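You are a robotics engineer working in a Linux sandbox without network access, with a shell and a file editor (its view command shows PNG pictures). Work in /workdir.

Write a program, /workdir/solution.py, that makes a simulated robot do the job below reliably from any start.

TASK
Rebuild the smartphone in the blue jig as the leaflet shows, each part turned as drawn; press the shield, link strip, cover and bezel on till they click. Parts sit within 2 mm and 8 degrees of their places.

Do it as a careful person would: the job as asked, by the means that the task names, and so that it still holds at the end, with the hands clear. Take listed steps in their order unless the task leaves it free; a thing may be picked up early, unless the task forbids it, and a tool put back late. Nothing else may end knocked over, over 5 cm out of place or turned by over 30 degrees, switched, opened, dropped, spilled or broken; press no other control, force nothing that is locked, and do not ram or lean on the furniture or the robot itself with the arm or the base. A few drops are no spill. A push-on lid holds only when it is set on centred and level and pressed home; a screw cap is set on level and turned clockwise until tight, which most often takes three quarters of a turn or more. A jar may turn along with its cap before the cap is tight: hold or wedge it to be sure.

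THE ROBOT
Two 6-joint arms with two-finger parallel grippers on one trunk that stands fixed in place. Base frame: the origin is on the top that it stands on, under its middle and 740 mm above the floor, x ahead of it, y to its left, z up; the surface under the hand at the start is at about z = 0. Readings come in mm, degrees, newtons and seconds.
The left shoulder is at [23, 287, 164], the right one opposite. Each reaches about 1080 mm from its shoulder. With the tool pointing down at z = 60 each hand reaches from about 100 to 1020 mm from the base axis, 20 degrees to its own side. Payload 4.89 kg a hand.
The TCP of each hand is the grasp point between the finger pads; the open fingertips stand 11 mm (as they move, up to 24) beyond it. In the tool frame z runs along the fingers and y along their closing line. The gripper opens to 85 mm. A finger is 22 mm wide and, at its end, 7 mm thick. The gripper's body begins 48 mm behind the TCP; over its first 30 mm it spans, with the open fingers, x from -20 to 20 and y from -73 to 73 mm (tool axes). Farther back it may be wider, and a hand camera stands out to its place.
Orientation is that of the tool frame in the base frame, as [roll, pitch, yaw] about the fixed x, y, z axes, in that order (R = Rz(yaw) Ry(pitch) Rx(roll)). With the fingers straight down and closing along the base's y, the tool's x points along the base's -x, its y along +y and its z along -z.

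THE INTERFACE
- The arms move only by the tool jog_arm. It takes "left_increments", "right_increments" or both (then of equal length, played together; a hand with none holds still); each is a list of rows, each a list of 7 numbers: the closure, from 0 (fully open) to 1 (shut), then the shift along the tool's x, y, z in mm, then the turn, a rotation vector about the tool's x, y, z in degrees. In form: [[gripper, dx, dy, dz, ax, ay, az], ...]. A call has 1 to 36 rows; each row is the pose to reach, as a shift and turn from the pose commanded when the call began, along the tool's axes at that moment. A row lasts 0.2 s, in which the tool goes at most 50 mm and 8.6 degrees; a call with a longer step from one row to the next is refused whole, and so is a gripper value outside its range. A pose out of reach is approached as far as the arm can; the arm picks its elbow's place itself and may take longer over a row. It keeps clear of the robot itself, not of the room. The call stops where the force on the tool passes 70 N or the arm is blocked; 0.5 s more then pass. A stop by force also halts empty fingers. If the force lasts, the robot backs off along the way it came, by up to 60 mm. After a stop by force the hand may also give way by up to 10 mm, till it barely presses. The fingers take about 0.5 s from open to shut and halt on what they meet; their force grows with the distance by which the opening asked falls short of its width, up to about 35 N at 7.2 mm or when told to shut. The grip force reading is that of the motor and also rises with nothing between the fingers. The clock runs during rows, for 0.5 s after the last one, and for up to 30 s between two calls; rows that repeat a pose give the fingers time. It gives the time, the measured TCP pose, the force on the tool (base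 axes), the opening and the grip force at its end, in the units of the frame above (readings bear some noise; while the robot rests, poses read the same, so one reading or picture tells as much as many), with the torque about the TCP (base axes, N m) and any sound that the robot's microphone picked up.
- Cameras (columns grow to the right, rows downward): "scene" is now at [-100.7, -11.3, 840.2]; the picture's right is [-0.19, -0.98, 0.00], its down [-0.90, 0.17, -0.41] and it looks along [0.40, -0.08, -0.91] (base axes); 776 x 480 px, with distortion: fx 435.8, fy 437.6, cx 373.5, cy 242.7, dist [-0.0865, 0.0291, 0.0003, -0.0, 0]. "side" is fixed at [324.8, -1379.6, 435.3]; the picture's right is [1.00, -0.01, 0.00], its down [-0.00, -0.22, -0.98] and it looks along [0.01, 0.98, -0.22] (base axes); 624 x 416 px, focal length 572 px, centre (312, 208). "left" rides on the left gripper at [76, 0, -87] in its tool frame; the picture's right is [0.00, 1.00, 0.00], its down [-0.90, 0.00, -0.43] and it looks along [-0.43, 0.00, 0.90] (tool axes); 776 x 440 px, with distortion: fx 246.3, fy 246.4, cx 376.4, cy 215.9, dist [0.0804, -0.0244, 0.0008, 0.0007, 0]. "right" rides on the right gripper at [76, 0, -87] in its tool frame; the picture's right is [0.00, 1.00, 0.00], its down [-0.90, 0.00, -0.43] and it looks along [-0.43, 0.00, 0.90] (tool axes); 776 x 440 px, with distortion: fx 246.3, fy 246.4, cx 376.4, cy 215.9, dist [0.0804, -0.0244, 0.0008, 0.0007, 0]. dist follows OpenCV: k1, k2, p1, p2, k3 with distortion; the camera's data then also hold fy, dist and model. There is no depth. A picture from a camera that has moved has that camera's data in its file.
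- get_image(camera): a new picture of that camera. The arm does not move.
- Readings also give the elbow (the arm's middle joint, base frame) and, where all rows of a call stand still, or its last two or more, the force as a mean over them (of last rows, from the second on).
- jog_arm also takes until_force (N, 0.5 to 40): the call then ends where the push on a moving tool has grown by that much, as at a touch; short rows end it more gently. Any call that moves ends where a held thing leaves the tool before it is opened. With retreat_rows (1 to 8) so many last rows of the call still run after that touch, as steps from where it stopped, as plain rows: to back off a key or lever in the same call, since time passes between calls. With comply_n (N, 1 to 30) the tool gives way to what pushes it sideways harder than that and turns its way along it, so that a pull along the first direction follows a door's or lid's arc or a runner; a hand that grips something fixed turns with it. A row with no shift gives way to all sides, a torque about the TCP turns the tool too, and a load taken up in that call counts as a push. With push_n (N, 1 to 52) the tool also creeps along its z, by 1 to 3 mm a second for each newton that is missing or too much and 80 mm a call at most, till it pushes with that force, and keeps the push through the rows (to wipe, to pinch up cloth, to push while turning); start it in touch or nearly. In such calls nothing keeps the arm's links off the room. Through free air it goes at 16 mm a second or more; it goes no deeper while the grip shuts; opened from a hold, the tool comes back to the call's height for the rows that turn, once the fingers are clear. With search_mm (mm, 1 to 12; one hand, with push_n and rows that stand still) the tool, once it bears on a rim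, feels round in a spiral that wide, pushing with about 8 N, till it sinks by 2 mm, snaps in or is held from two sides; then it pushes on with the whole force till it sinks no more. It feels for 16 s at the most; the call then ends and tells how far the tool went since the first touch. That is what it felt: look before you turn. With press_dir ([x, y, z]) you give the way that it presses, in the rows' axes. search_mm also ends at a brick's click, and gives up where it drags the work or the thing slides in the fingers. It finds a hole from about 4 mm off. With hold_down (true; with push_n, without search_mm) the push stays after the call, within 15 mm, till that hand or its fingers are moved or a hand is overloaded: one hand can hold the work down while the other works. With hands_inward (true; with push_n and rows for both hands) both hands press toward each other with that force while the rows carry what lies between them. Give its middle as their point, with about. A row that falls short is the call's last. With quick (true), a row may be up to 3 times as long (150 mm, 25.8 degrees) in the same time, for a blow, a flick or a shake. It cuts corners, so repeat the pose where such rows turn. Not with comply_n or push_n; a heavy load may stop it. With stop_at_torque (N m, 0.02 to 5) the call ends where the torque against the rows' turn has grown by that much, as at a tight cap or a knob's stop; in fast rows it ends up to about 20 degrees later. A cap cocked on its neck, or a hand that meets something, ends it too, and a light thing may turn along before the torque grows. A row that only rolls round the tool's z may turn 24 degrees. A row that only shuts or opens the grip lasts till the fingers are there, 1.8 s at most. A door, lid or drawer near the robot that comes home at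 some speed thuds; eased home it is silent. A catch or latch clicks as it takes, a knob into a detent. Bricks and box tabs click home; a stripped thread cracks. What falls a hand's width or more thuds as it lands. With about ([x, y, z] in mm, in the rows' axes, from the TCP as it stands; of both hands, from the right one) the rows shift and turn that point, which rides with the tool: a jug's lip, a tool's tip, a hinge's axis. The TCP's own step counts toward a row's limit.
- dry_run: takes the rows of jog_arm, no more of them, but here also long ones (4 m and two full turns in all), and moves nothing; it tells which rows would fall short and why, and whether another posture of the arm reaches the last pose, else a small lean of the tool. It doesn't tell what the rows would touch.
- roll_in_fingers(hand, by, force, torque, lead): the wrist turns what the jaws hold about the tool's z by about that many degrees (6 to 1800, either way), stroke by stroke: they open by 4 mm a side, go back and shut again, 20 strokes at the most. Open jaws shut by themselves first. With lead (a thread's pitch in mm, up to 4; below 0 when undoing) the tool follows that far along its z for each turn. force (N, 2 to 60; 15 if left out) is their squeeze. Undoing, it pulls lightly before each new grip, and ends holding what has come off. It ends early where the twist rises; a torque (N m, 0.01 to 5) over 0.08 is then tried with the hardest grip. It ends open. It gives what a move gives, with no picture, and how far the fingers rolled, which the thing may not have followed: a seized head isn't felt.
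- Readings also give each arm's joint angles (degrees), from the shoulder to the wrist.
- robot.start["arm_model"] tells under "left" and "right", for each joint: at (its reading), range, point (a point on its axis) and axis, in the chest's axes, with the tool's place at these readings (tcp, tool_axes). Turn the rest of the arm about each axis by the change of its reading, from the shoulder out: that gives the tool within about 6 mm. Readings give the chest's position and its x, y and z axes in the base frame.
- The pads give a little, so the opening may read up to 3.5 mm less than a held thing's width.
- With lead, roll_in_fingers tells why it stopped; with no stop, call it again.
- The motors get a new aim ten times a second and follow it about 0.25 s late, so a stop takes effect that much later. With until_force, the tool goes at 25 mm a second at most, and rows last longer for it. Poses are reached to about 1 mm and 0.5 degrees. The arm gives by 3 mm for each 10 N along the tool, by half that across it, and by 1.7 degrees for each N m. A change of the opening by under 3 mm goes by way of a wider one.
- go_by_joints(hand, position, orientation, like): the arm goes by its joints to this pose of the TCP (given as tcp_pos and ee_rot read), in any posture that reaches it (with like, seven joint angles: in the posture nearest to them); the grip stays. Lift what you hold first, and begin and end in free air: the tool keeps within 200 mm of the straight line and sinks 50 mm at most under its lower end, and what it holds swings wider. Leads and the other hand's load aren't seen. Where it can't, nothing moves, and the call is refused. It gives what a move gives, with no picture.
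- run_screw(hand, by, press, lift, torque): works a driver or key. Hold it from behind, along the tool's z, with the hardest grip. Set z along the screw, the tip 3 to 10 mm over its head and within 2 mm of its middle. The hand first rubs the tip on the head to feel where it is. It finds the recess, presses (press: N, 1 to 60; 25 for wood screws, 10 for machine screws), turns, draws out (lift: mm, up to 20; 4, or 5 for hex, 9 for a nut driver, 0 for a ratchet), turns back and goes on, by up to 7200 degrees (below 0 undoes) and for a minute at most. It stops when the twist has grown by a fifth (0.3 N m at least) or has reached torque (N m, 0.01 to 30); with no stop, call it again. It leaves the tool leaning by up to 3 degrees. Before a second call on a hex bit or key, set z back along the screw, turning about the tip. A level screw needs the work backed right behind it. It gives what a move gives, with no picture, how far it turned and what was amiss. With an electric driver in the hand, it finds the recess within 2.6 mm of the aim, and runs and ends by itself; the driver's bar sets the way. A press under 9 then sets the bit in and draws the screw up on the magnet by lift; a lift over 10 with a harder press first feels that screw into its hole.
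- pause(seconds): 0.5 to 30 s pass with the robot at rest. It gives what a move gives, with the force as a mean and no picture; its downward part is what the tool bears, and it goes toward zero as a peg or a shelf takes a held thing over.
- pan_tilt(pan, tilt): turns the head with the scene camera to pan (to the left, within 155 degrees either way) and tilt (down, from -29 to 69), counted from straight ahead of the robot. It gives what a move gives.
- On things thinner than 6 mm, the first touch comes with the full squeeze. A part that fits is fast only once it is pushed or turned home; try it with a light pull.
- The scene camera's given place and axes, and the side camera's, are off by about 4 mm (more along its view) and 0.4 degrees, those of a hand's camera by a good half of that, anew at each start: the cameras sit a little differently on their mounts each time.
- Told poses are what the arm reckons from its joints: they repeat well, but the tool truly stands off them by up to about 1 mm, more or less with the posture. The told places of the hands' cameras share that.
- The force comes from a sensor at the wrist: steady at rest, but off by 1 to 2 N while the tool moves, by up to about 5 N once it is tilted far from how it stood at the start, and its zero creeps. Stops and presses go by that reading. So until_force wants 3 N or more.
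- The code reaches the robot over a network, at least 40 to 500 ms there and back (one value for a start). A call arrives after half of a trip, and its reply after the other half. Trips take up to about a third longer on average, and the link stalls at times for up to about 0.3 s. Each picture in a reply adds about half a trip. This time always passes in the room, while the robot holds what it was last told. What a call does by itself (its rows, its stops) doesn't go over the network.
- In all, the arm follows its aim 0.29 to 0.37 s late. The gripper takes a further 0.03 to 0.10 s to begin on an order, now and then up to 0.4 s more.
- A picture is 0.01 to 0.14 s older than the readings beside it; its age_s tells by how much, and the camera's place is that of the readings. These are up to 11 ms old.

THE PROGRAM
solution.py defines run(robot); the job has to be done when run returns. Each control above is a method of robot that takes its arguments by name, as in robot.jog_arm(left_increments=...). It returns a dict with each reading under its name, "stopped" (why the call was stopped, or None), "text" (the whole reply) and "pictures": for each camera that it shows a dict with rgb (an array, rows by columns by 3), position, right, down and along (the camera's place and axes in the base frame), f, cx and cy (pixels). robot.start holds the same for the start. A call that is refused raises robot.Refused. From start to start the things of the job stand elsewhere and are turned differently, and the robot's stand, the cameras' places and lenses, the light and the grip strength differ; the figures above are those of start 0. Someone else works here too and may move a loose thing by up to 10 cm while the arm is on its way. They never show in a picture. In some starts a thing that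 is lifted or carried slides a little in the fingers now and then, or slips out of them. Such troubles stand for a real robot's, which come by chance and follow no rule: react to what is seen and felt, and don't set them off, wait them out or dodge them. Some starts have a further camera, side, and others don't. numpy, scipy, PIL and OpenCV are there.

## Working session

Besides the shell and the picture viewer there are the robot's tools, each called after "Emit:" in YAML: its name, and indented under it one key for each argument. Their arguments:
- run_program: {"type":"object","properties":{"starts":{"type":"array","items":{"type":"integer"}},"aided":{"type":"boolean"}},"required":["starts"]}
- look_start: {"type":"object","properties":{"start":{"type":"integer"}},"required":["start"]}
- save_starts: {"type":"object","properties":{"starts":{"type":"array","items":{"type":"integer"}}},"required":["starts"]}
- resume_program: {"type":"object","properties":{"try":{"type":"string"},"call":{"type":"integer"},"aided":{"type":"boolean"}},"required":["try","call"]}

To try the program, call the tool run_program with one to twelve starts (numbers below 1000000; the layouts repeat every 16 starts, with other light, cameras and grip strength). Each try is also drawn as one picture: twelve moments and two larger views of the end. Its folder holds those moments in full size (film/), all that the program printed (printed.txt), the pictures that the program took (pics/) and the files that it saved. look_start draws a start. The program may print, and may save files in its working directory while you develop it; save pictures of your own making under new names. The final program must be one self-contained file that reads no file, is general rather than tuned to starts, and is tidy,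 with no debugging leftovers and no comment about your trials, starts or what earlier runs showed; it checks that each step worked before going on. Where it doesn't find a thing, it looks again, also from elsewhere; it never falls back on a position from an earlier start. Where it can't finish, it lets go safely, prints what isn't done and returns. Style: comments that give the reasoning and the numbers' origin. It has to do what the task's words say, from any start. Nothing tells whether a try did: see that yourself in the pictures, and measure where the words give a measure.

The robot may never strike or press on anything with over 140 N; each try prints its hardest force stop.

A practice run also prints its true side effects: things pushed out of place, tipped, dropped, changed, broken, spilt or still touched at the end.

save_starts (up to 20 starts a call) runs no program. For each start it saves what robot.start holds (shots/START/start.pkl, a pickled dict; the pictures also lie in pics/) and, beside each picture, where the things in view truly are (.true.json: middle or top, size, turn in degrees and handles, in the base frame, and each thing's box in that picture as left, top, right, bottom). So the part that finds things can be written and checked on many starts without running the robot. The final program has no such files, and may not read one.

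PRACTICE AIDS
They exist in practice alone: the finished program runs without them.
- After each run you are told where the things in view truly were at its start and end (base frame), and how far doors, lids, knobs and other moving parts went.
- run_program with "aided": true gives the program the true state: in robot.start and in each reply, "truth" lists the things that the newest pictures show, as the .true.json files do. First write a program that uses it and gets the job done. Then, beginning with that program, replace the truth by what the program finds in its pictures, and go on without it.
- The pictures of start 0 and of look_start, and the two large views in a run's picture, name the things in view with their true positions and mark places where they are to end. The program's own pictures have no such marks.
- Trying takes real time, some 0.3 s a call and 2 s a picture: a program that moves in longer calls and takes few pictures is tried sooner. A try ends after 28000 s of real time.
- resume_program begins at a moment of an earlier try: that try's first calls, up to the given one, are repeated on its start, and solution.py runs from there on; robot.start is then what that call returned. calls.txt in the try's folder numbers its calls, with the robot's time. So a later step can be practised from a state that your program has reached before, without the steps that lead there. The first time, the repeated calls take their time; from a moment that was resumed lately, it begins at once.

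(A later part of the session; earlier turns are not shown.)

```bash
cd /workdir; cat mk.sh; wc -l src/*.py; cat src/a_geom.py src/b_view.py src/c_fit.py
```

```text
#!/bin/bash
cd /workdir; cat src/[a-y]_*.py src/z_lib.py ${1:-src/z_dev.py} > solution.py; python3 -c "import ast;ast.parse(open('solution.py').read())"; wc -l solution.py; date
   58 src/a_geom.py
   54 src/b_view.py
  118 src/c_fit.py
  153 src/d_arm.py
  100 src/e_parts.py
   67 src/f_find.py
  140 src/g_work.py
   29 src/z_dev.py
   16 src/z_dry.py
   35 src/z_lib.py
  770 total
import cv2
import numpy as np
from scipy.optimize import least_squares
from scipy.spatial.transform import Rotation
from scipy.special import ndtr

inv = np.linalg.inv
norm = np.linalg.norm


def pose(p=(0, 0, 0), turn=(0, 0, 0)):
    """A 4x4 pose from a place and a rotation vector in degrees."""
    T = np.eye(4)
    T[:3, :3] = Rotation.from_rotvec(turn, degrees=True).as_matrix()
    T[:3, 3] = p
    return T


def flat(x=0, y=0, z=0, yaw=0):
    return pose((x, y, z), (0, 0, yaw))


def turn_of(T):
    return Rotation.from_matrix(T[:3, :3]).as_rotvec(degrees=True)


def yaw_of(T):
    return np.degrees(np.arctan2(T[1, 0], T[0, 0]))


def wrap(angle, period=360):
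    return (angle + period / 2) % period - period / 2


def apply(T, points):
    return np.asarray(points, float) @ T[:3, :3].T + T[:3, 3]


def shifted(T, d):
    """T moved by d along the base axes."""
    return pose(d) @ T


def raised(T, dz):
    return shifted(T, (0, 0, dz))


def at_height(T, z):
    return raised(T, z - T[2, 3])


def down(x, y, z, heading):
    """The tool pointing down, its camera looking along `heading` (degrees from base x)."""
    return flat(x, y, z, heading) @ pose(turn=(0, 180, 0))


def heading_of(T):
    return wrap(yaw_of(T) + 180)


def told_pose(picture):
    T = pose(picture["position"])
    T[:3, :3] = Rotation.from_matrix(np.column_stack([picture[k] for k in ("right", "down", "along")])).as_matrix()
    return T


class View:
    """One picture of a hand's camera, with the poses of that camera (T) and of the tool."""
    _ideal = {}

    def __init__(self, picture, tool, mount):
        self.rgb, self.f = picture["rgb"], picture["f"]
        self.K = np.array([[self.f, 0, picture["cx"]], [0, picture.get("fy", self.f), picture["cy"]], [0, 0, 1]])
        self.dist = np.array(picture.get("dist", np.zeros(5)), float)
        self.tool, self.T = tool, tool @ mount
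        self.hidden = []

    @property
    def ideal(self):
        """For each pixel, where a lens without distortion would show it (px from the axis)."""
        key = self.K.tobytes() + self.dist.tobytes()
        if key not in View._ideal:
            h, w = self.rgb.shape[:2]
            uv = np.stack(np.meshgrid(np.arange(w), np.arange(h)), -1).reshape(-1, 1, 2).astype(float)
            rays = cv2.undistortPointsIter(uv, self.K, self.dist, None, None, (cv2.TERM_CRITERIA_COUNT, 20, 0))
            View._ideal[key] = (self.f * rays.reshape(h, w, 2)).astype(np.float32)
        return View._ideal[key]

    def unhidden(self, xy):
        """Which of the ideal pixels xy no finger covers (`hidden`: convex bodies, base frame)."""
        free = np.ones(len(xy), bool)
        for body in self.hidden:
            c = apply(inv(self.T), body)
            free &= inside(self.f * c[:, :2] / c[:, 2:], xy) < -1.5
        return free

    def pixel(self, points):
        c = apply(inv(self.T), points)
        x, y = (c[..., i] / np.maximum(c[..., 2], 1e-3) for i in (0, 1))
        k1, k2, p1, p2, k3 = self.dist
        r2 = x * x + y * y
        gain = 1 + r2 * (k1 + r2 * (k2 + r2 * k3))
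        u = x * gain + 2 * p1 * x * y + p2 * (r2 + 2 * x * x)
        v = y * gain + p1 * (r2 + 2 * y * y) + 2 * p2 * x * y
        uv = np.stack([self.K[0, 0] * u + self.K[0, 2], self.K[1, 1] * v + self.K[1, 2]], -1)
        uv[r2 > 3.2] = -1e4  # beyond the picture's corners the lens formula folds back
        return uv

    def clear(self):
        """1 for each pixel of the picture that no finger covers."""
        h, w = self.rgb.shape[:2]
        return self.unhidden(self.ideal.reshape(-1, 2)).reshape(h, w).astype(np.uint8)


# A model is a list of convex faces (corners, colour), each painted over the ones before it.

def block(u, v, w, h, z0, z1, colour, r=0.0):
    """A w x h block round (u, v) from height z0 to z1 with corner radius r; z0 = z1 is a print."""
    t = np.radians(np.arange(0, 91, 15 if 2 * r >= min(w, h) else 30) if r else [0])
    q = np.column_stack([w / 2 - r + r * np.cos(t), h / 2 - r + r * np.sin(t)])
    ring = np.vstack([q, (q * [-1, 1])[::-1], -q, (q * [1, -1])[::-1]]) + [u, v]
    top, foot = (np.column_stack([ring, np.full(len(ring), z)]) for z in (z1, z0))
    flanks = [(np.vstack([top, foot]), 0.6 * np.array(colour))] if z1 != z0 else []
    return flanks + [(top, np.array(colour, float))]


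def disc(u, v, d, z0, z1, colour):
    return block(u, v, d, d, z0, z1, colour, d / 2)


def inside(corners, xy):
    """How far each of the points xy lies inside the corners' hull."""
    hull = cv2.convexHull(corners.astype(np.float32))[:, 0]
    edge = np.roll(hull, -1, 0) - hull
    length = norm(edge, axis=1)
    real = length > 1e-2
    normal = edge[real, ::-1] * np.float32([-1, 1]) / length[real, None]
    return (normal @ xy.T - (normal * hull[real]).sum(1)[:, None]).min(0)


def shares(faces, T, f, xy, blur):
    """Each face's share of each pixel (row 0: the background); T is the model's pose in the camera."""
    W = np.zeros((len(faces) + 1, len(xy)), np.float32)
    W[0] = 1
    x, y = np.ascontiguousarray(xy.T)
    for k in range(len(faces), 0, -1):
        c = apply(T, faces[k - 1][0])
        c = (f * c[:, :2] / c[:, 2:]).astype(np.float32)
        lo, hi = c.min(0) - 4 * blur, c.max(0) + 4 * blur
        near = np.flatnonzero((x > lo[0]) & (x < hi[0]) & (y > lo[1]) & (y < hi[1]))
        W[k, near] = np.maximum(W[0, near] - ndtr(inside(c, xy[near]) / -blur), 0)
        W[0, near] -= W[k, near]
    return W


class Patch:
    """The piece of a picture round a model, with the colours that the model's faces have in it.

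    Metal changes its colour with the angle and the light differs from day to day, so the colours
    are taken from the picture, and only the edges between them decide the pose."""

    def __init__(self, view, faces, T, blur, inner=False):
        self.view, self.blur = view, blur
        uv = view.pixel(apply(view.T @ T, np.vstack([face[0] for face in faces])))
        uv = uv[uv[:, 0] > -1e3]
        size = view.rgb.shape[1::-1]
        lo = np.clip(uv.min(0, initial=1e4) - 6 - 3 * blur, 0, size).astype(int)
        hi = np.clip(uv.max(0, initial=0) + 7 + 3 * blur, 0, size).astype(int)
        self.seen = (hi - lo >= 12).all()
        if not self.seen:
            return
        window = np.s_[lo[1]:hi[1], lo[0]:hi[0]]
        rgb = view.rgb[window].astype(np.float32)
        if blur > LENS_BLUR:
            rgb = cv2.GaussianBlur(rgb, (0, 0), np.sqrt(blur ** 2 - LENS_BLUR ** 2))
        self.shape, rgb, xy = rgb.shape, rgb.reshape(-1, 3), view.ideal[window].reshape(-1, 2)
        W = shares(faces, T, view.f, xy, blur)
        free = view.unhidden(xy)
        A = (W * free).astype(float)
        self.colours = np.linalg.solve(A @ A.T + 0.3 * np.eye(len(A)), A @ rgb + 0.3 * rgb.mean(0))
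        self.areas = A.sum(1)
        rest = rgb - W.T @ self.colours
        edge = (W.max(0) < 0.995) & free & (W[0] < (0.05 if inner else 2))
        self.seen = edge.sum() > 30
        # Shadows and sheen: each face's colour follows its own plain pixels nearby.
        self.local = np.repeat(self.colours[:, None].astype(np.float32), edge.sum(), 1)
        for k, plain in enumerate(A > 0.98):
            if plain.sum() > 20:
                sums = np.column_stack([rest * plain[:, None], plain]).astype(np.float32)
                sums = cv2.GaussianBlur(sums.reshape(*self.shape[:2], 4), (0, 0), 2.0).reshape(-1, 4)[edge]
                self.local[k] += sums[:, :3] / (sums[:, 3:] + 0.003)
        self.xy, self.rgb, self.edge = xy[edge], rgb[edge], edge
        self.drawn = np.einsum("kn,knc->nc", W[:, edge], self.local)

    def draw(self, faces, T):
        return np.einsum("kn,knc->nc", shares(faces, T, self.view.f, self.xy, self.blur), self.local)


LENS_BLUR = 0.8  # px, the width of a sharp edge in the hands' pictures


def fit(views, model, spread, blurs=(2.0, 1.6, 1.2, 1.0, 0.8, 0.8, 0.8), inner=False):
    """Gauss-Newton fit of a drawn model to pictures, from blurred to sharp.

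    model(x) gives the faces and their pose in each view's camera; x starts at zero and is
    expected within `spread` of it (0 holds it). With `inner`, the sharp rounds leave out the
    model's outline, which ribs and neighbours disturb. Returns x and the last patches."""
    x, step, free = np.zeros(len(spread)), 0.05, np.flatnonzero(spread)
    for blur in blurs:
        faces, poses = model(x)
        moved = [model(x + step * e) for e in np.eye(len(x))[free]]
        H = np.diag((20 / np.array(spread, float)[free]) ** 2)  # 20: a pixel's scatter in grey levels
        g = -H @ x[free]
        patches = [Patch(view, faces, T, blur, inner and blur < 1.3) for view, T in zip(views, poses)]
        for k, patch in enumerate(patches):
            if patch.seen:
                rest = patch.rgb - patch.drawn
                J = np.array([patch.draw(m[0], m[1][k]) - patch.drawn for m in moved], float) / step
                miss = norm(rest, axis=1)
                weight = 1 / (1 + (miss / max(2.5 * np.median(miss), 8)) ** 2)
                H += np.einsum("inc,jnc,n->ij", J, J, weight)
                g += np.einsum("inc,nc,n->i", J, rest, weight)
        x[free] += np.linalg.solve(H, g)
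    return x, [patch for patch in patches if patch.seen]


def refine(views, faces, G, spread, **options):
    """The pose near G at which the faces best match the views; spread: 3 shifts, 3 turns."""
    x, _ = fit(views, lambda x: (faces, [inv(view.T) @ G @ pose(x[:3], x[3:]) for view in views]), spread, **options)
    return G @ pose(x[:3], x[3:])
```

```bash
cd /workdir; cat src/d_arm.py src/e_parts.py
```

```text
class Trouble(Exception):
    """A step did not work."""


# Fingertips beyond the TCP against the opening, measured by touching the table.
TIP_REACH = ((0, 8.9, 17.5, 25.7, 34.3, 47.2, 59.1, 72.3, 85.1), (23.9, 24.3, 24.2, 23.85, 23.0, 21.4, 19.15, 15.6, 11.0))


def tip(width):
    return float(np.interp(width, *TIP_REACH))


class Arm:
    def __init__(self, robot, side):
        self.robot, self.side = robot, side
        self.axis = np.array(robot.start["arm_model"][side]["point"][0][:2])
        self.grip, self.heard = 0.0, []
        self.read(robot.start)
        self.aim = self.T.copy()
        self.mount = inv(self.T) @ told_pose(robot.start["pictures"][side])

    def read(self, reply):
        self.reply = reply
        self.T = pose(reply[self.side + "_tcp_pos"])
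        self.T[:3, :3] = Rotation.from_euler("xyz", reply[self.side + "_ee_rot"], degrees=True).as_matrix()
        self.force = np.array(reply[self.side + "_force"], float)
        self.width = reply[self.side + "_width"]
        for line in reply.get("text", "").splitlines():
            if line.startswith("heard:"):
                self.heard += line[6:].replace(",", " ").split()
                note("   HEARD", line, reply["t"], self.force)

    def rows(self, poses):
        rows, last = [], np.zeros(3)
        for S in inv(self.aim) @ np.array(poses):
            turn = turn_of(S)
            if norm(turn - last) > 270:  # past half a turn the rotation vector would jump to its far end
                turn *= 1 - 360 / norm(turn)
            rows.append([float(v) for v in (self.grip, *S[:3, 3], *turn)])
            last = turn
        return {self.side + "_increments": rows}

    def play(self, poses, **options):
        """Run through the poses, one a row; returns why it stopped, if it did."""
        for k in range(0, len(poses), 36):
            self.read(self.robot.jog_arm(**self.rows(poses[k:k + 36]), **options))
            self.aim = poses[k:k + 36][-1]
            if self.reply["stopped"]:
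                self.aim = self.T.copy()
                return self.reply["stopped"]
        return None

    def line(self, A, B, step=40.0):
        turn = turn_of(inv(A) @ B)
        n = int(max(1, np.ceil(norm(B[:3, 3] - A[:3, 3]) / step), np.ceil(norm(turn) / 8)))
        return [shifted(A @ pose(turn=turn * k / n), (B[:3, 3] - A[:3, 3]) * k / n) for k in range(1, n + 1)]

    def arc(self, A, B, step=40.0):
        """From A to B round the arm's own base, which a straight line might cut too closely."""
        def polar(T):
            d = T[:2, 3] - self.axis
            bearing = np.degrees(np.arctan2(d[1], d[0]))
            return np.array([norm(d), bearing, T[2, 3], bearing + wrap(heading_of(T) - bearing)])
        a, b = polar(A), polar(B)
        length = norm([b[0] - a[0], max(a[0], b[0]) * np.radians(b[1] - a[1]), b[2] - a[2]])
        n = int(max(1, np.ceil(length / step), np.ceil(abs(b[3] - a[3]) / 8)))
        return [down(*(self.axis + r * np.array([np.cos(np.radians(t)), np.sin(np.radians(t))])), z, h)
                for r, t, z, h in np.linspace(a, b, n + 1)[1:]]

    def route(self, T, over):
        A, B = at_height(self.aim, max(over, self.aim[2, 3])), at_height(T, max(over, T[2, 3]))
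        poses = self.line(self.aim, A) if A[2, 3] > self.aim[2, 3] + 0.5 else []
        poses += self.arc(A, B)
        return poses + self.line(poses[-1], T) + [T] * 2

    def reaches(self, T, over):
        poses = self.route(T, over)
        return "fall short" not in self.robot.dry_run(**self.rows(poses[::-1 - len(poses) // 36][::-1]))["text"]

    def go(self, T, over=0.0):
        stopped = self.play(self.route(T, over))
        if not stopped and 1.5 < norm(self.T[:3, 3] - T[:3, 3]) < 10:
            note("   DRIFT", self.T[:3, 3] - T[:3, 3])
            self.settle(T)
        if stopped or norm(self.T[:3, 3] - T[:3, 3]) > 3:
            self.aim = self.T.copy()
            raise Trouble(f"the {self.side} hand did not get to {T[:3, 3].round()}: {stopped}")

    def lift(self, T):
        """Rise to T from a touch."""
        above = at_height(self.aim, T[2, 3])
        self.play(self.line(self.aim, above) + self.line(above, T))
        self.settle(T)

    def settle(self, T):
        """Rows count from the robot's own aim, which is not told and which stops and presses
        change by a bit. A move by the joints is the one call that sets it outright."""
        self.read(self.robot.go_by_joints(
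            hand=self.side, position=T[:3, 3].tolist(), like=self.reply[self.side + "_joint angles"],
            orientation=Rotation.from_matrix(T[:3, :3]).as_euler("xyz", degrees=True).tolist()))
        self.aim = T.copy()

    def trim(self, goal, point, near=0.45):
        """Bring `point` (tool frame) to where it is when the tool stands at `goal`.

        The arm moves in steps of 1 mm and 0.5 degrees, and each step of 1 mm scatters by 0.2 mm.
        So it bobs until chance leaves it near, and leans to cover the rest: 0.2 mm a step."""
        def miss():
            return apply(goal, point) - apply(self.T, point)
        for _ in range(12):
            if np.abs(miss()).max() <= near:
                break
            self.play([raised(goal, 1.5)] * 2 + [goal] * 3)
        for _ in range(2):
            lever = self.T[:3, :3] @ point
            lean = np.degrees(np.cross(lever, miss() * [1, 1, 0]) / (lever @ lever))
            lean[2] = wrap(yaw_of(goal) - yaw_of(self.T))
            if np.abs(lean).max() < 0.3:
                break
            self.play([pose(self.T[:3, 3]) @ pose(turn=lean) @ pose(-self.T[:3, 3]) @ self.T] * 3)
        return miss()

    def set_opening(self, width):
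        """The opening that the next rows ask for."""
        self.grip = float(np.clip(1 - width / 85, 0, 1))

    def open_to(self, width):
        self.set_opening(width)
        self.play([self.aim] * 3)

    def touch(self, depth, force=3.0, step=0.7):
        """Go down by at most `depth`; True at a touch."""
        return bool(self.play(self.line(self.aim, raised(self.aim, -depth), step), until_force=force))

    def look(self, tag="view"):
        reply = self.robot.get_image(camera=self.side)
        view = View(reply["pictures"][self.side], self.T.copy(), self.mount)
        w = self.width / 2
        for s in (1, -1):
            finger = [(-0.3, tip(self.width) + 0.5), (8, tip(self.width) + 0.5), (-0.3, -22), (22, -22)]
            links = [(w - 6, -22), (w + 22, -22), (10, -70), (75, -70)]
            view.hidden.append(apply(self.T, [(x, s * (w + y), z) for x in (-12, 12) for y, z in finger]))
            view.hidden.append(apply(self.T, [(x, s * y, z) for x in (-20, 20) for y, z in links]))
        view.hidden.append(apply(self.T, [(x, y, z) for x in (-38, 38) for y in (-40, 40) for z in (-70, -50)]))
        keep(view, reply, tag)
        return view

    def park(self):
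        out = 1 if self.side == "left" else -1
        bearing = np.radians(150 * out)
        self.go(down(*(self.axis + 420 * np.array([np.cos(bearing), np.sin(bearing)])), 430, 150 * out), 430)


BLACK, STEEL, GOLD, GREEN = (58, 60, 60), (190, 195, 192), (198, 172, 95), (62, 104, 75)
BLUE, LENS, ORANGE, RED = (55, 90, 147), (35, 57, 89), (185, 118, 58), (160, 62, 62)
YELLOW, WHITE, GREY, TEAL = (203, 180, 65), (204, 204, 193), (80, 84, 84), (40, 108, 102)
WOOD, MAT, JIG_BLUE = (145, 118, 82), (125, 134, 135), (35, 65, 115)


def prints(z, colour, w, h, *places):
    return [face for u, v in places or [(0, 0)] for face in block(u, v, w, h, z, z, colour)]


def dots(z, colour, d, *places):
    return [face for u, v in places or [(0, 0)] for face in disc(u, v, d, z, z, colour)]


class Part:
    def __init__(self, name, faces, seat, across, width, tips, clear, at=(0, 0), period=360):
        self.name, self.faces, self.seat, self.period = name, faces, flat(*seat), period
        corners = np.vstack([face[0] for face in faces])
        self.lo, self.hi = corners.min(0), corners.max(0)
        self.across, self.width, self.tips, self.clear, self.at = across, width, tips, clear, at

    def grasp(self):
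        """The tool's pose in the part's frame when it grips."""
        return down(*self.at, self.tips + tip(self.width), 90 if self.across == "u" else 0)


PADS = prints(0.1, BLACK, 33, 37, (-5.55, -11.5)) + prints(0.3, ORANGE, 18, 28, (15, 32.1))
JIG = prints(0, JIG_BLUE, 96, 160) + prints(0, (130, 130, 125), 60, 132) + PADS
RIBS_ALONG = ((-26.9, 32, 46), (-14.9, -63, -50), (-14.9, -48.6, -37), (-11.75, 32, 46), (-10.8, 38.5, 63.3),
              (-8.45, 13.5, 37), (2.2, 38.5, 63.3), (4, 52, 63.3), (16.9, -48.8, 12), (26.1, 52, 63.3))
RIBS_ACROSS = ((-49.55, -14.3, 27), (-48.95, -27, -15.6), (-35.9, -27, 16.3), (12.8, -27, 27), (31.6, -26.5, -12),
               (37.85, -10, 1.5), (46.8, -26.5, -12), (50.85, -10, 27), (51.75, 4.5, 25.5))
FRAME = (block(0, 0, 60, 132, 0, 0, STEEL, 3) + PADS
         + [block(u, (a + b) / 2, 0.7, b - a, 0, 1.8, GREY)[0] for u, a, b in RIBS_ALONG]
         + [block((a + b) / 2, v, b - a, 0.7, 0, 1.8, GREY)[0] for v, a, b in RIBS_ACROSS]
         + prints(3.5, STEEL, 18.4, 17.1, (-18.2, 22.3))
         + block(-28.8, 0, 2.4, 129, 0, 3, STEEL) + block(28.8, 0, 2.4, 129, 0, 3, STEEL)
         + block(0, -64.8, 57, 2.4, 0, 3, STEEL) + block(0, 64.8, 57, 2.4, 0, 3, STEEL))

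CHARGING = Part("charging board",
                block(0, 0, 40.5, 12, 0, 2, GREEN) + block(-6.7, -2, 8.1, 7.4, 2, 3.8, STEEL)
                + prints(2.6, GOLD, 6.3, 3.3, (15.05, 0.1)),
                (6.55, -56.7, 0), "v", 12.4, -1.0, 3.9)
LOGIC = Part("logic board",
             block(5.4, 0, 23.5, 36, 0, 1.9, GREEN)[:1] + block(0, -6.55, 34.3, 22.9, 0, 1.9, GREEN)
             + prints(1.9, GREEN, 23.5, 36, (5.4, 0)) + block(5.1, 11.2, 10.9, 10, 1.9, 3.2, BLACK)
             + prints(2.5, GOLD, 6.4, 3.35, (11.8, -13.15)) + block(-5.2, -7.1, 18.3, 14.3, 1.9, 3.75, GOLD)
             + prints(3.8, BLACK, 10.9, 10.9, (-5.2, -7.1)),
             (9.75, 31.85, 0), "v", 35.8, -1.0, 3.3, (4, 0))
LARGE = Part("large camera",
             block(0, 0, 14.8, 14.8, 0, 3.9, STEEL) + disc(0, 0, 11.1, 3.9, 5.2, BLACK) + dots(5.4, LENS, 7.2)
             + dots(5.7, BLACK, 2.7),
             (-19.35, 55.35, 0), "u", 15, 0.3, 4.4, period=90)
SMALL = Part("small camera",
             block(0, 0, 13, 13, 0, 3.9, BLACK) + disc(0, 0, 9.5, 3.9, 5.2, BLACK) + dots(5.4, LENS, 5.9)
             + dots(5.7, BLACK, 2.4),
             (-19.35, 39.2, 0), "u", 13, 0.3, 4.4, period=90)
EARPIECE = Part("earpiece",
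                block(0, 0, 19.8, 9.7, 0, 4.2, BLACK) + prints(4.4, STEEL, 13.35, 7.3)
                + prints(4.4, GOLD, 1.9, 6.3, (-8.2, 0), (8.2, 0)),
                (15.05, 57.8, 0), "v", 10, 0.6, 4.4, period=180)
SELFIE = Part("selfie camera", block(0, 0, 11, 11, 0, 3.8, ORANGE) + prints(4.1, STEEL, 7, 7),
              (-4.3, 57.35, 0), "v", 11, 0.3, 4.5, (3, 0), 90)
FLASH = Part("flash", block(0, 0, 11, 11, 0, 3.85, WHITE) + dots(4.25, YELLOW, 6.4),
             (-4.3, 44.35, 0), "v", 11, 0.3, 4.7, (3, 0), 90)
MOTOR = Part("vibration motor", disc(0, 0, 10.8, 0, 3.6, STEEL) + dots(4.15, BLUE, 8.55),
             (-21.4, -42.4, 0), "u", 11, 0.3, 4.4, period=1)
SOCKET = Part("headphone socket", block(0, 0, 11, 12.4, 0, 4.1, BLUE) + prints(4.5, GOLD, 9, 3, (0, 4.2)),
              (-21.4, -56.45, 0), "u", 11, 0.5, 4.4)
SPEAKER = Part("loudspeaker",
               block(0, 0, 29.7, 11.6, 0, 4.3, BLACK) + prints(4.6, STEEL, 16, 8.7)
               + dots(4.6, RED, 4.1, (-11.35, 0), (11.35, 0)),
               (1, -42.4, 0), "v", 11.7, 0.6, 4.4, period=180)
BATTERY = Part("battery",
               block(0, 0, 42.7, 46.4, 0, 4.2, BLACK) + prints(4.5, YELLOW, 40.6, 5.85, (0, 19.35))
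               + prints(4.5, ORANGE, 10.6, 8.85, (10.95, 17.85)),
               (-5.55, -11.55, 0), "u", 43, 0.6, 4.4)
STRIP = Part("link strip",
             block(0, 0, 8.1, 76, 1.4, 2, ORANGE) + block(0, 37.75, 7.9, 5.9, 1.4, 2.1, STEEL)
             + block(0, -37.75, 7.9, 5.9, 1.4, 2.1, STEEL),
             (21.55, -18.95, 2.2), "u", 8, -1.0, 5.1, period=180)
SHIELD = Part("steel shield",
              block(0, 0, 22, 18, 1, 2.3, STEEL)
              + dots(2.35, BLACK, 0.8, *[(u, v) for u in (-7, 0, 7) for v in (-4.95, 4.95)]),
              (4.55, 24.75, 1.9), "u", 22, -0.7, 4.2, period=180)
COVER = Part("back cover", block(0, 0, 59.7, 131.8, 0, 3.6, TEAL, 3) + prints(3.8, GREY, 25.2, 27.7, (-12.8, 47.3)),
             (0, 0, 3), "u", 60, 0.2, 5.2)
BEZEL = Part("camera bezel",
             block(0, 0, 29.8, 32.4, 2, 3.4, BLACK, 2) + dots(4.05, STEEL, 11.85, (-6.55, 7.7))
             + dots(4.05, LENS, 10.1, (-6.55, 7.7)) + dots(4.05, STEEL, 10.2, (-6.55, -8.25))
             + dots(4.05, LENS, 8.5, (-6.55, -8.25)) + prints(4.05, YELLOW, 4.2, 13.1, (8.35, -3.3)),
             (-12.8, 47.3, 5), "u", 30, 0.5, 8.5)
TRAY = Part("SIM tray",
            block(0.4, 0, 21, 14.4, 0, 1.4, GREY) + prints(1.7, GOLD, 12.4, 8.85, (1.85, 0))
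            + block(-9.9, 0, 1.7, 16.1, -0.5, 2.3, RED),
            (-21, 22.1, 0.2), "v", 16.4, -1.0, 0, (-13, 0))
PARTS = [CHARGING, LOGIC, SMALL, LARGE, EARPIECE, SELFIE, FLASH, MOTOR, SOCKET, SPEAKER, BATTERY, SHIELD, STRIP,
         COVER, BEZEL, TRAY]
```

```bash
cd /workdir; cat src/f_find.py src/g_work.py
```

```text
TINTS = np.float32([[0.58, 1.41, 0.82], [0.58, 0, -1.63], [0.58, -1.41, 0.82]])  # grey, and the two hues doubled


class Plan:
    """The level z round the point `middle` as the views show it, at `step` mm a pixel (rows: base x)."""

    def __init__(self, views, middle, z, size, step):
        self.step, self.z = step, z
        self.corner = np.subtract(middle, np.divide(size, 2))
        xy = self.corner + step * np.mgrid[:round(size[0] / step), :round(size[1] / step)].transpose(1, 2, 0)
        points = np.dstack([xy, np.full(xy.shape[:2], z)])
        total, weights = np.zeros(points.shape), np.zeros(xy.shape[:2])
        for view in views:
            u, v = view.pixel(points).astype(np.float32).transpose(2, 0, 1)
            rgb = cv2.remap(view.rgb, u, v, cv2.INTER_LINEAR, borderMode=cv2.BORDER_REPLICATE)
            # The view that looks most steeply at a point has nearly all the say there.
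            weight = cv2.remap(view.clear(), u, v, cv2.INTER_NEAREST) * norm(points - view.T[:3, 3], axis=2) ** -30
            total, weights = total + rgb * weight[..., None], weights + weight
        self.known = weights > 0
        self.rgb = (total / np.where(self.known, weights, 1)[..., None]).astype(np.float32)
        self.rgb[~self.known] = np.median(self.rgb[self.known], 0) if self.known.any() else 0

    def matches(self, faces, ground, period=360, count=1, detail=14, rim=5):
        """The best places of a model that lies on the colour `ground`, as (likeness, pose).

        The likeness is a correlation, 1 at best, so brightness and colour cast matter little.
        The model is compared at about `detail` pixels a side, with `rim` pixels of ground round it."""
        corners = np.vstack([face[0][:, :2] for face in faces])
        step = max(self.step, np.sqrt(np.ptp(corners, axis=0).prod()) / detail)
        reach = norm(corners, axis=1).max() / step
        image = cv2.resize(self.rgb, None, fx=self.step / step, fy=self.step / step, interpolation=cv2.INTER_AREA)
        image = cv2.GaussianBlur(image, (0, 0), 0.7) @ TINTS
        image = np.dstack([image, (image ** 2).sum(2)])
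        best, turned = np.full(image.shape[:2], -1.0), np.zeros(image.shape[:2])
        for yaw in np.linspace(0, period, int(np.radians(period) * reach / 2.5) + 1, endpoint=False):
            shape, mask = stencil(faces, ground, yaw, step, rim)
            sums = cv2.filter2D(image, -1, mask)
            spread = sums[..., 3] - (sums[..., :3] ** 2).sum(2) / mask.sum() + mask.sum() * 15 ** 2  # 15: mere grain
            score = sum(cv2.filter2D(image[..., c], -1, shape[..., c]) for c in range(3)) / np.sqrt(spread)
            turned[score > best], best = yaw, np.maximum(score, best)
        found = []
        for _ in range(count):
            i, j = np.unravel_index(np.argmax(best), best.shape)
            x, y = self.corner + step * np.array([i, j]) + (step - self.step) / 2
            found.append((best[i, j], flat(x, y, self.z, turned[i, j])))
            cv2.circle(best, (j, i), int(reach) + 2, -1, -1)
        return found


def stencil(faces, ground, yaw, step, rim):
    """A model drawn from above on its shadow, less its mean and of length 1; and its mask."""
    outlines = [apply(flat(yaw=yaw), face[0])[:, 1::-1] / step for face in faces]
    half = np.ceil(np.abs(np.vstack(outlines)).max(0)).astype(int) + rim
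    hulls = [cv2.convexHull(np.round(4 * (outline + half) + 1.5).astype(np.int32)) for outline in outlines]
    body = np.zeros(4 * (2 * half[::-1] + 1), np.float32)
    for hull in hulls:
        cv2.fillConvexPoly(body, hull, 1)
    rgb = np.float32(ground) * (1 - 0.6 * cv2.GaussianBlur(body, (0, 0), 12 / step))[..., None]
    for hull, face in zip(hulls, faces):
        cv2.fillConvexPoly(rgb, hull, face[1].tolist())
    mask = cv2.dilate(body, cv2.getStructuringElement(cv2.MORPH_ELLIPSE, (8 * rim + 1, 8 * rim + 1)))
    rgb, mask = (cv2.resize(a, None, fx=0.25, fy=0.25, interpolation=cv2.INTER_AREA) for a in (rgb, mask))
    shape = cv2.GaussianBlur(rgb, (0, 0), 0.9) @ TINTS
    shape -= (shape * mask[..., None]).sum((0, 1)) / mask.sum()
    return shape * mask[..., None] / np.sqrt((shape ** 2 * mask[..., None]).sum()), mask


POST = 13.3  # the parts wait on posts this high
TRAVEL = 66  # TCP height for carrying: the fingertips pass 20 mm over the phone
EDGE = np.array([11, 0, tip(0)])  # the shut fingers' edge on the camera's side
CHECK_POSES = [down(u, 35, 42, 90) for u in (-90, 90)]  # each shows the whole phone, 72 degrees apart


class Hand(Arm):
    """An arm at work on the phone; `frame` is the frame's floor as this arm reckons it."""

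    def calibrate(self, F):
        """Feel the height of the frame's floor, then fit the frame and the camera's mount to
        seven views. Half a turn of the wrist tells a shifted camera from a shifted frame, and
        the views from the sides tell a turned camera from a shifted one."""
        self.set_opening(85)
        self.go(F @ down(0, 30, 110, 90), 400)
        plan = Plan([self.look("jig")], F[:2, 3], F[2, 3], (220, 220), 1)
        likeness, F = plan.matches(JIG, WOOD, yaw_of(F) + np.arange(-6, 7, 2), detail=100)[0]
        note("jig", likeness, six(F))
        self.set_opening(0)
        above = F @ down(-5.5, -11.5, 42, 90)
        self.go(raised(above, -8), TRAVEL)
        if not self.touch(20):
            raise Trouble("the frame's floor was not felt")
        F = at_height(F, self.T[2, 3] - tip(0) - 0.1)
        self.lift(above)
        views = []
        for u, v, heading in ((-90, 35, 90), (0, 35, 90), (90, 35, 90), (65, 0, 0), (0, 0, 0), (-65, 0, 180), (0, 0, 180)):
            self.set_opening(0 if heading == 90 else 85)
            self.go(F @ down(u, v, 42, heading))
            views.append(self.look())
        for faces, blurs in ((PADS, (6, 5, 4, 3, 2, 1.5)), (FRAME, (1.2, 1, 0.8, 0.8))):
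            def model(x):
                return faces, [inv(view.tool @ self.mount @ pose(x[:3], x[3:6])) @ F @ flat(x[6], x[7], 0, x[8])
                               for view in views]
            x, _ = fit(views, model, [3, 3, 3, 0.5, 0.5, 0.5, 5, 5, 5], blurs)
            self.mount, F = self.mount @ pose(x[:3], x[3:6]), F @ flat(x[6], x[7], 0, x[8])
        self.frame = F
        note("mount", six(self.mount).round(3).tolist(), "frame", six(F).round(3).tolist())

    def measure(self, part, G):
        """The part's pose from a view straight down and a slanted one from over its grasp."""
        over = raised(G @ part.grasp(), 14)
        self.set_opening(part.width + 24)
        tops = [over @ pose(turn=(0, 0, turn)) @ pose((-70, 0, 0)) for turn in (0, -90, 90)]
        top = next((T for T in tops if self.reaches(T, TRAVEL)), None)
        if top is None:
            raise Trouble("it is out of reach")
        self.go(top, TRAVEL)
        views = [self.look(part.name + " a")]
        G = refine(views, part.faces, G, [3, 3, 0, 0, 0, 3], blurs=(4, 3, 2, 1.5, 1, 0.8))
        self.go(raised(G @ part.grasp(), 12))
        views.append(self.look(part.name + " b"))
        free = refine(views, part.faces, G, [2, 2, 3, 0, 0, 2])
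        note(part.name, "at", six(G), "stereo", six(inv(G) @ free))
        return G

    def slip(self, part, held, tag=""):
        """How far the held part lies from `held` (its pose in the tool) along the tool's y and z."""
        def model(x):
            return part.faces, [inv(self.mount) @ pose((0, x[0], x[1])) @ held]
        return fit([self.look(part.name + tag)], model, [1, 2], inner=True)[0]

    def holds(self, part):
        return self.width > part.width - 1.3

    def pick(self, part, G):
        """Grip the part at G; returns its pose in the tool's frame."""
        self.set_opening(part.width + 6)
        self.go(G @ part.grasp())
        self.open_to(part.width - 2.5)
        held, nominal = inv(self.T) @ G, inv(part.grasp())
        note(" grip", self.width, self.force, "off", (held - nominal)[:3, 3])
        held[1, 3], held[:3, :3] = nominal[1, 3], nominal[:3, :3]  # the pads centre and square it
        self.go(raised(self.aim, 8))
        if not self.holds(part):
            raise Trouble("the fingers missed it")
        self.gripped = self.slip(part, held, " c")
        return held

    def place(self, part, held, seat):
        T = at_height(self.frame @ seat @ inv(held), self.frame[2, 3] + part.clear + tip(part.width))
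        self.go(raised(T, 5), TRAVEL)
        note(" in hand", self.gripped, self.slip(part, held, " d") - self.gripped)
        self.go(T)
        self.trim(T, held[:3, 3], 0.55)
        note(" release at", six(inv(self.frame @ part.seat) @ self.T @ held), self.force)
        self.open_to(part.width + 3)
        self.play(self.line(self.aim, raised(T, 12)))

    def inspect(self, part, tag=""):
        """Where the part lies against its seat."""
        views = []
        self.set_opening(0)
        for T in CHECK_POSES:
            self.go(self.frame @ T, TRAVEL)
            views.append(self.look(part.name + tag))
        seat = self.frame @ part.seat
        off = inv(seat) @ refine(views, part.faces, seat, [2, 2, 2, 4, 4, 4], inner=True)
        note(" lies", six(off), true(views[0], part))
        return off

    def edge_pose(self, point):
        """The shut fingers leaning by 20 degrees, their edge at `point` of the frame."""
        T = self.frame @ down(0, 0, 0, 90) @ pose(turn=(0, -20, 0))
        return shifted(T, apply(self.frame, point) - apply(T, EDGE))

    def bear_on(self, point):
        """Bring the fingers' edge down on what lies at `point`; returns the way back and the height felt."""
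        self.set_opening(0)
        above = self.frame @ down(point[0], point[1], 45, 90)
        self.go(above, TRAVEL)
        near = self.edge_pose(np.add(point, (0, 0, 3.5)))
        self.play(self.line(above, raised(near, 5)) + [near] * 3)
        if not self.touch(9):
            self.lift(above)
            raise Trouble("nothing was felt there")
        return above, apply(inv(self.frame) @ self.T, EDGE)[2]

    def nudge(self, part, off):
        """Drag a part that rests on a rib into its pocket by the corner that is farthest out."""
        reach = np.maximum(part.hi[:2] - (9, 6), 0)
        spots = np.array([(a * reach[0], b * reach[1], 0) for a in (-1, 1) for b in (-1, 1)])
        ways = (spots - apply(off, spots)) * (1, 1, 0)
        k = np.argmax(norm(ways, axis=1))
        above, z = self.bear_on(apply(part.seat @ off, spots[k] + (0, 0, part.hi[2])))
        way = self.frame[:3, :3] @ ways[k] * (1 + 1.5 / norm(ways[k]))
        start = raised(self.aim, -1)
        end = shifted(start, way - (0, 0, 0.7))
        self.play([start] * 2 + self.line(start, end, 0.7) + [end] * 2)
        note(" nudged", spots[k], ways[k], "from", z, "to", apply(inv(self.frame) @ self.T, EDGE)[2], self.force)
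        self.lift(above)

    def press(self, point, force):
        above, z = self.bear_on(point)
        for f in force:
            self.play([self.aim] * 6, push_n=f, press_dir=(-self.aim[2, :3]).tolist())
            note(" press", point, f, "from", round(z, 2), "to", apply(inv(self.frame) @ self.T, EDGE), self.force, self.reply.get("sound"), self.reply["text"].splitlines()[-1][:80])
        self.lift(above)
```

```bash
cd /workdir; cat src/z_lib.py src/z_dev.py dev.py; ls; ls runs | tail -30
```

```text
import pickle
np.set_printoptions(suppress=True, linewidth=200, precision=2)
WHERE = {"charging board": (185, -290.5, -84), "logic board": (312.9, 155.3, -56.3), "small camera": (219, 166.5, -60.4),
         "large camera": (285, 204, -56), "earpiece": (340.2, 106.6, -59.4), "selfie camera": (255.2, 122.6, -55.7),
         "flash": (282.9, 74, -64.5), "vibration motor": (306, -273, -86), "headphone socket": (251.9, -278, -87.6),
         "loudspeaker": (231, -352.4, -81.6), "battery": (371.5, -244.7, -80.8), "link strip": (277.3, -225.5, -84.6),
         "steel shield": (229, 43.5, -60.6), "back cover": (344.8, -341.6, -84.6), "camera bezel": (147.7, 126.1, -60.5),
         "SIM tray": (160.5, 58.6, -60.6)}
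N = [0]
TRUE = {"flash": "flash module", "battery": "flat battery", "SIM tray": "sim tray"}
def six(T): return np.r_[T[:3, 3], turn_of(T)]
def note(*a): print(*a)
def keep(view, reply, tag):
    tr = reply.get("truth", [])
    tr = tr.get("things", []) if isinstance(tr, dict) else tr
    view.truth = {t["name"]: t for t in tr}; N[0] += 1
    pickle.dump(view.__dict__, open(f"{N[0]:03d}_{tag.replace(' ', '_')}.pkl", "wb"))
def true(v, part):
    t = v.truth.get(TRUE.get(part.name, part.name))
    return t and (t["centre"], t["yaw"], "TILT", t["tilt"])
CAL = {0: ([76.496, -1.06, -85.585, -20.009, -20.162, 88.339], [326.948, -79.708, 22.7, 0.0, 0.0, -89.994]),
       16: ([72.566, 0.492, -84.208, -19.922, -19.825, 88.52], [326.859, -80.067, 23.1, -0.0, -0.0, -90.017]),
       32: ([75.379, -1.124, -85.003, -20.278, -19.808, 88.342], [326.345, -80.306, 23.1, -0.0, -0.0, -90.026]),
       48: ([71.522, -1.296, -86.146, -19.741, -19.738, 88.57], [327.203, -79.984, 22.7, 0.0, 0.0, -89.908])}
def resumed(robot, start):
    L = Hand.__new__(Hand); L.robot, L.side, L.axis, L.heard = robot, "left", np.array([60., 420.]), []
    L.read(robot.pause(seconds=0.5)); L.aim = L.T.copy(); L.set_opening(L.width)
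    m, f = CAL[start]; L.mount, L.frame = pose(m[:3], m[3:]), pose(f[:3], f[3:])
    L.lift(down(*L.T[:3, 3] + (0, 0, 3), heading_of(L.T)))
    return L
def fetch(L, part):
    x, y, yaw = WHERE[part.name]
    return L.pick(part, L.measure(part, flat(x, y, POST, yaw)))


def run(robot):
    L, R = Hand(robot, "left"), Hand(robot, "right")
    L.settle(L.T); R.settle(R.T); L.park(); R.park()
    robot.pan_tilt(pan=-10, tilt=62)
    reply = robot.get_image(camera="scene"); P = reply["pictures"]["scene"]
    v = View(P, np.eye(4), told_pose(P)); keep(v, reply, "scene")
    like, F = Plan([v], (400, 0), 23, (700, 1200), 2).matches(JIG, WOOD, range(-180, 180, 6), detail=28)[0]
    note("scene", like, six(F))
    L.calibrate(F)
    F = L.frame
    L.set_opening(85); truth = {}
    for y in range(300, -381, -85):
        T = down(F[0, 3] - 20, F[1, 3] + y, 120, -90)
        if L.reaches(T, 120):
            L.go(T, 120); truth.update(L.look("survey").truth)
        else: note("no reach", y)
    truth.update(v.truth)
    for part in PARTS:
        t = truth.get(TRUE.get(part.name, part.name))
        if not t: note("no truth", part.name); continue
        G = flat(*t["centre"][:2], POST, t["yaw"])
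        over = raised(G @ part.grasp(), 14); L.set_opening(part.width + 24)
        tops = [over @ pose(turn=(0, 0, turn)) @ pose((-70, 0, 0)) for turn in (0, -90, 90, 180)]
        ok = [T[0, 3] < max(F[0, 3] + 60, G[0, 3] + 25) and L.reaches(T, TRAVEL) for T in tops]
        if not any(ok) or not L.reaches(G @ part.grasp(), TRAVEL): note(part.name, np.array(ok), L.reaches(G @ part.grasp(), TRAVEL))
        if any(ok):
            L.go(tops[ok.index(True)], TRAVEL); L.look(part.name + " a")
import pickle, glob, time
for f in sorted(glob.glob('/workdir/src/[a-y]_*.py')): exec(compile(open(f).read(), f, 'exec'))
from vis import save, load, gam, grid
def sheet(patches, k=4, n=5):
    out=[]
    for p in patches:
        a=np.zeros((p.shape[0]*p.shape[1],3)); b=a.copy(); a[p.edge]=p.rgb; b[p.edge]=p.drawn
        out.append(np.vstack([a.reshape(p.shape)[::-1,::-1],b.reshape(p.shape)[::-1,::-1]]))
    return tile([cv2.resize(o,None,fx=k,fy=k,interpolation=cv2.INTER_NEAREST) for o in out],n)
def tile(ims,n):
    rows=[]
    for i in range(0,len(ims),n):
        r=ims[i:i+n]; h=max(a.shape[0] for a in r)
        rows.append(np.hstack([np.pad(a,((0,h-a.shape[0]+4),(0,4),(0,0))) for a in r]))
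    w=max(a.shape[1] for a in rows)
    return np.vstack([np.pad(a,((0,0),(0,w-a.shape[1]),(0,0))) for a in rows])
np.set_printoptions(suppress=True, linewidth=200, precision=2)
def fingers(T,w):
    out=[]
    for s in (1,-1):
        c=np.array([[x,s*(w/2+y),tip(w)-z] for x in (-12,12) for y,z in ((-0.5,-0.5),(8,-0.5),(-0.5,45),(22,45))])
        out.append(apply(T,c))
        out.append(apply(T,[[x,s*y,z] for x in (-20,20) for y,z in ((w/2-6,-22),(w/2+22,-22),(10,-70),(75,-70))]))
    out.append(apply(T,[[x,y,z] for x in (-38,38) for y in (-40,40) for z in (-70,-50)]))
    return out
def lv(f):
    v=View.__new__(View); v.__dict__=pickle.load(open(f,'rb')); return v
def crop(v,X,w,h,k):
    c=v.pixel(np.array([X],float))[0]
    im=cv2.getRectSubPix(v.rgb,(w,h),tuple(map(float,c)))[::-1,::-1]
    return cv2.resize(im,None,fx=k,fy=k,interpolation=cv2.INTER_CUBIC)
def label(im,t):
    im=np.ascontiguousarray(im); cv2.putText(im,t,(3,14),0,0.5,(255,255,0),1); return im
def six(T): return np.r_[T[:3, 3], turn_of(T)]
NOM=pose((76,0,-87)); NOM[:3,:3]=Rotation.from_matrix(np.array([[0,1,0],[-0.902,0,-0.431],[-0.431,0,0.902]]).T).as_matrix()
def refine(views, faces, G, spread, **k):
    x, P = fit(views, lambda x: (faces, [inv(v.T) @ G @ pose(x[:3], x[3:]) for v in views]), spread, **k)
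    return G @ pose(x[:3], x[3:]), P
def overlay(v,faces,G,X,w,h,k):
    c=v.pixel(np.array([X],float))[0]
    im=np.ascontiguousarray(gam(cv2.resize(cv2.getRectSubPix(v.rgb,(w,h),tuple(map(float,c))),None,fx=k,fy=k,interpolation=cv2.INTER_CUBIC),0.6))
    for f in faces:
        p=((v.pixel(apply(G,f[0]))-c+[(w-1)/2,(h-1)/2]+0.5)*k-0.5).astype(np.float32)
        cv2.polylines(im,[(cv2.convexHull(p)*16).astype(int)],True,(255,0,0),1,cv2.LINE_AA,4)
    return im[::-1,::-1]
def _plan(self, T, w, h, step):
    nx, ny = round(w / step), round(h / step)
    a, b = np.meshgrid((np.arange(nx) - (nx - 1) / 2) * step, ((ny - 1) / 2 - np.arange(ny)) * step)
    uv = self.pixel(apply(T, np.stack([a, b, 0 * a], -1))).astype(np.float32)
    return cv2.remap(self.rgb, uv[..., 0], uv[..., 1], cv2.INTER_LINEAR)
View.plan=_plan
dev.py
fit.py
lib0.py
mk.sh
old
pics
runs
shots
solution.py
src
start0
t1.py
t10.py
t11.py
t12.py
t13.py
t14.py
t15.py
t16.py
t17.py
t18.py
t19.py
t2.py
t20.py
t21.py
t22.py
t23.py
t24.py
t25.py
t26.py
t27.py
t28.py
t29.py
t3.py
t30.py
t31.py
t32.py
t4.py
t5.py
t6.py
t7.py
t8.py
t9.py
tmp
truth.py
vis.py
014_start48
015_start0
016_start0
016_start32
017_start0
017_start16
017_start32
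017_start48
018_start0
019_start0
020_start0
021_start100
021_start101
021_start102
021_start103
021_start104
021_start105
021_start106
021_start107
022_start100
023_start108
023_start109
023_start110
023_start111
023_start112
023_start113
023_start114
023_start115
023_start116
023_start119
```

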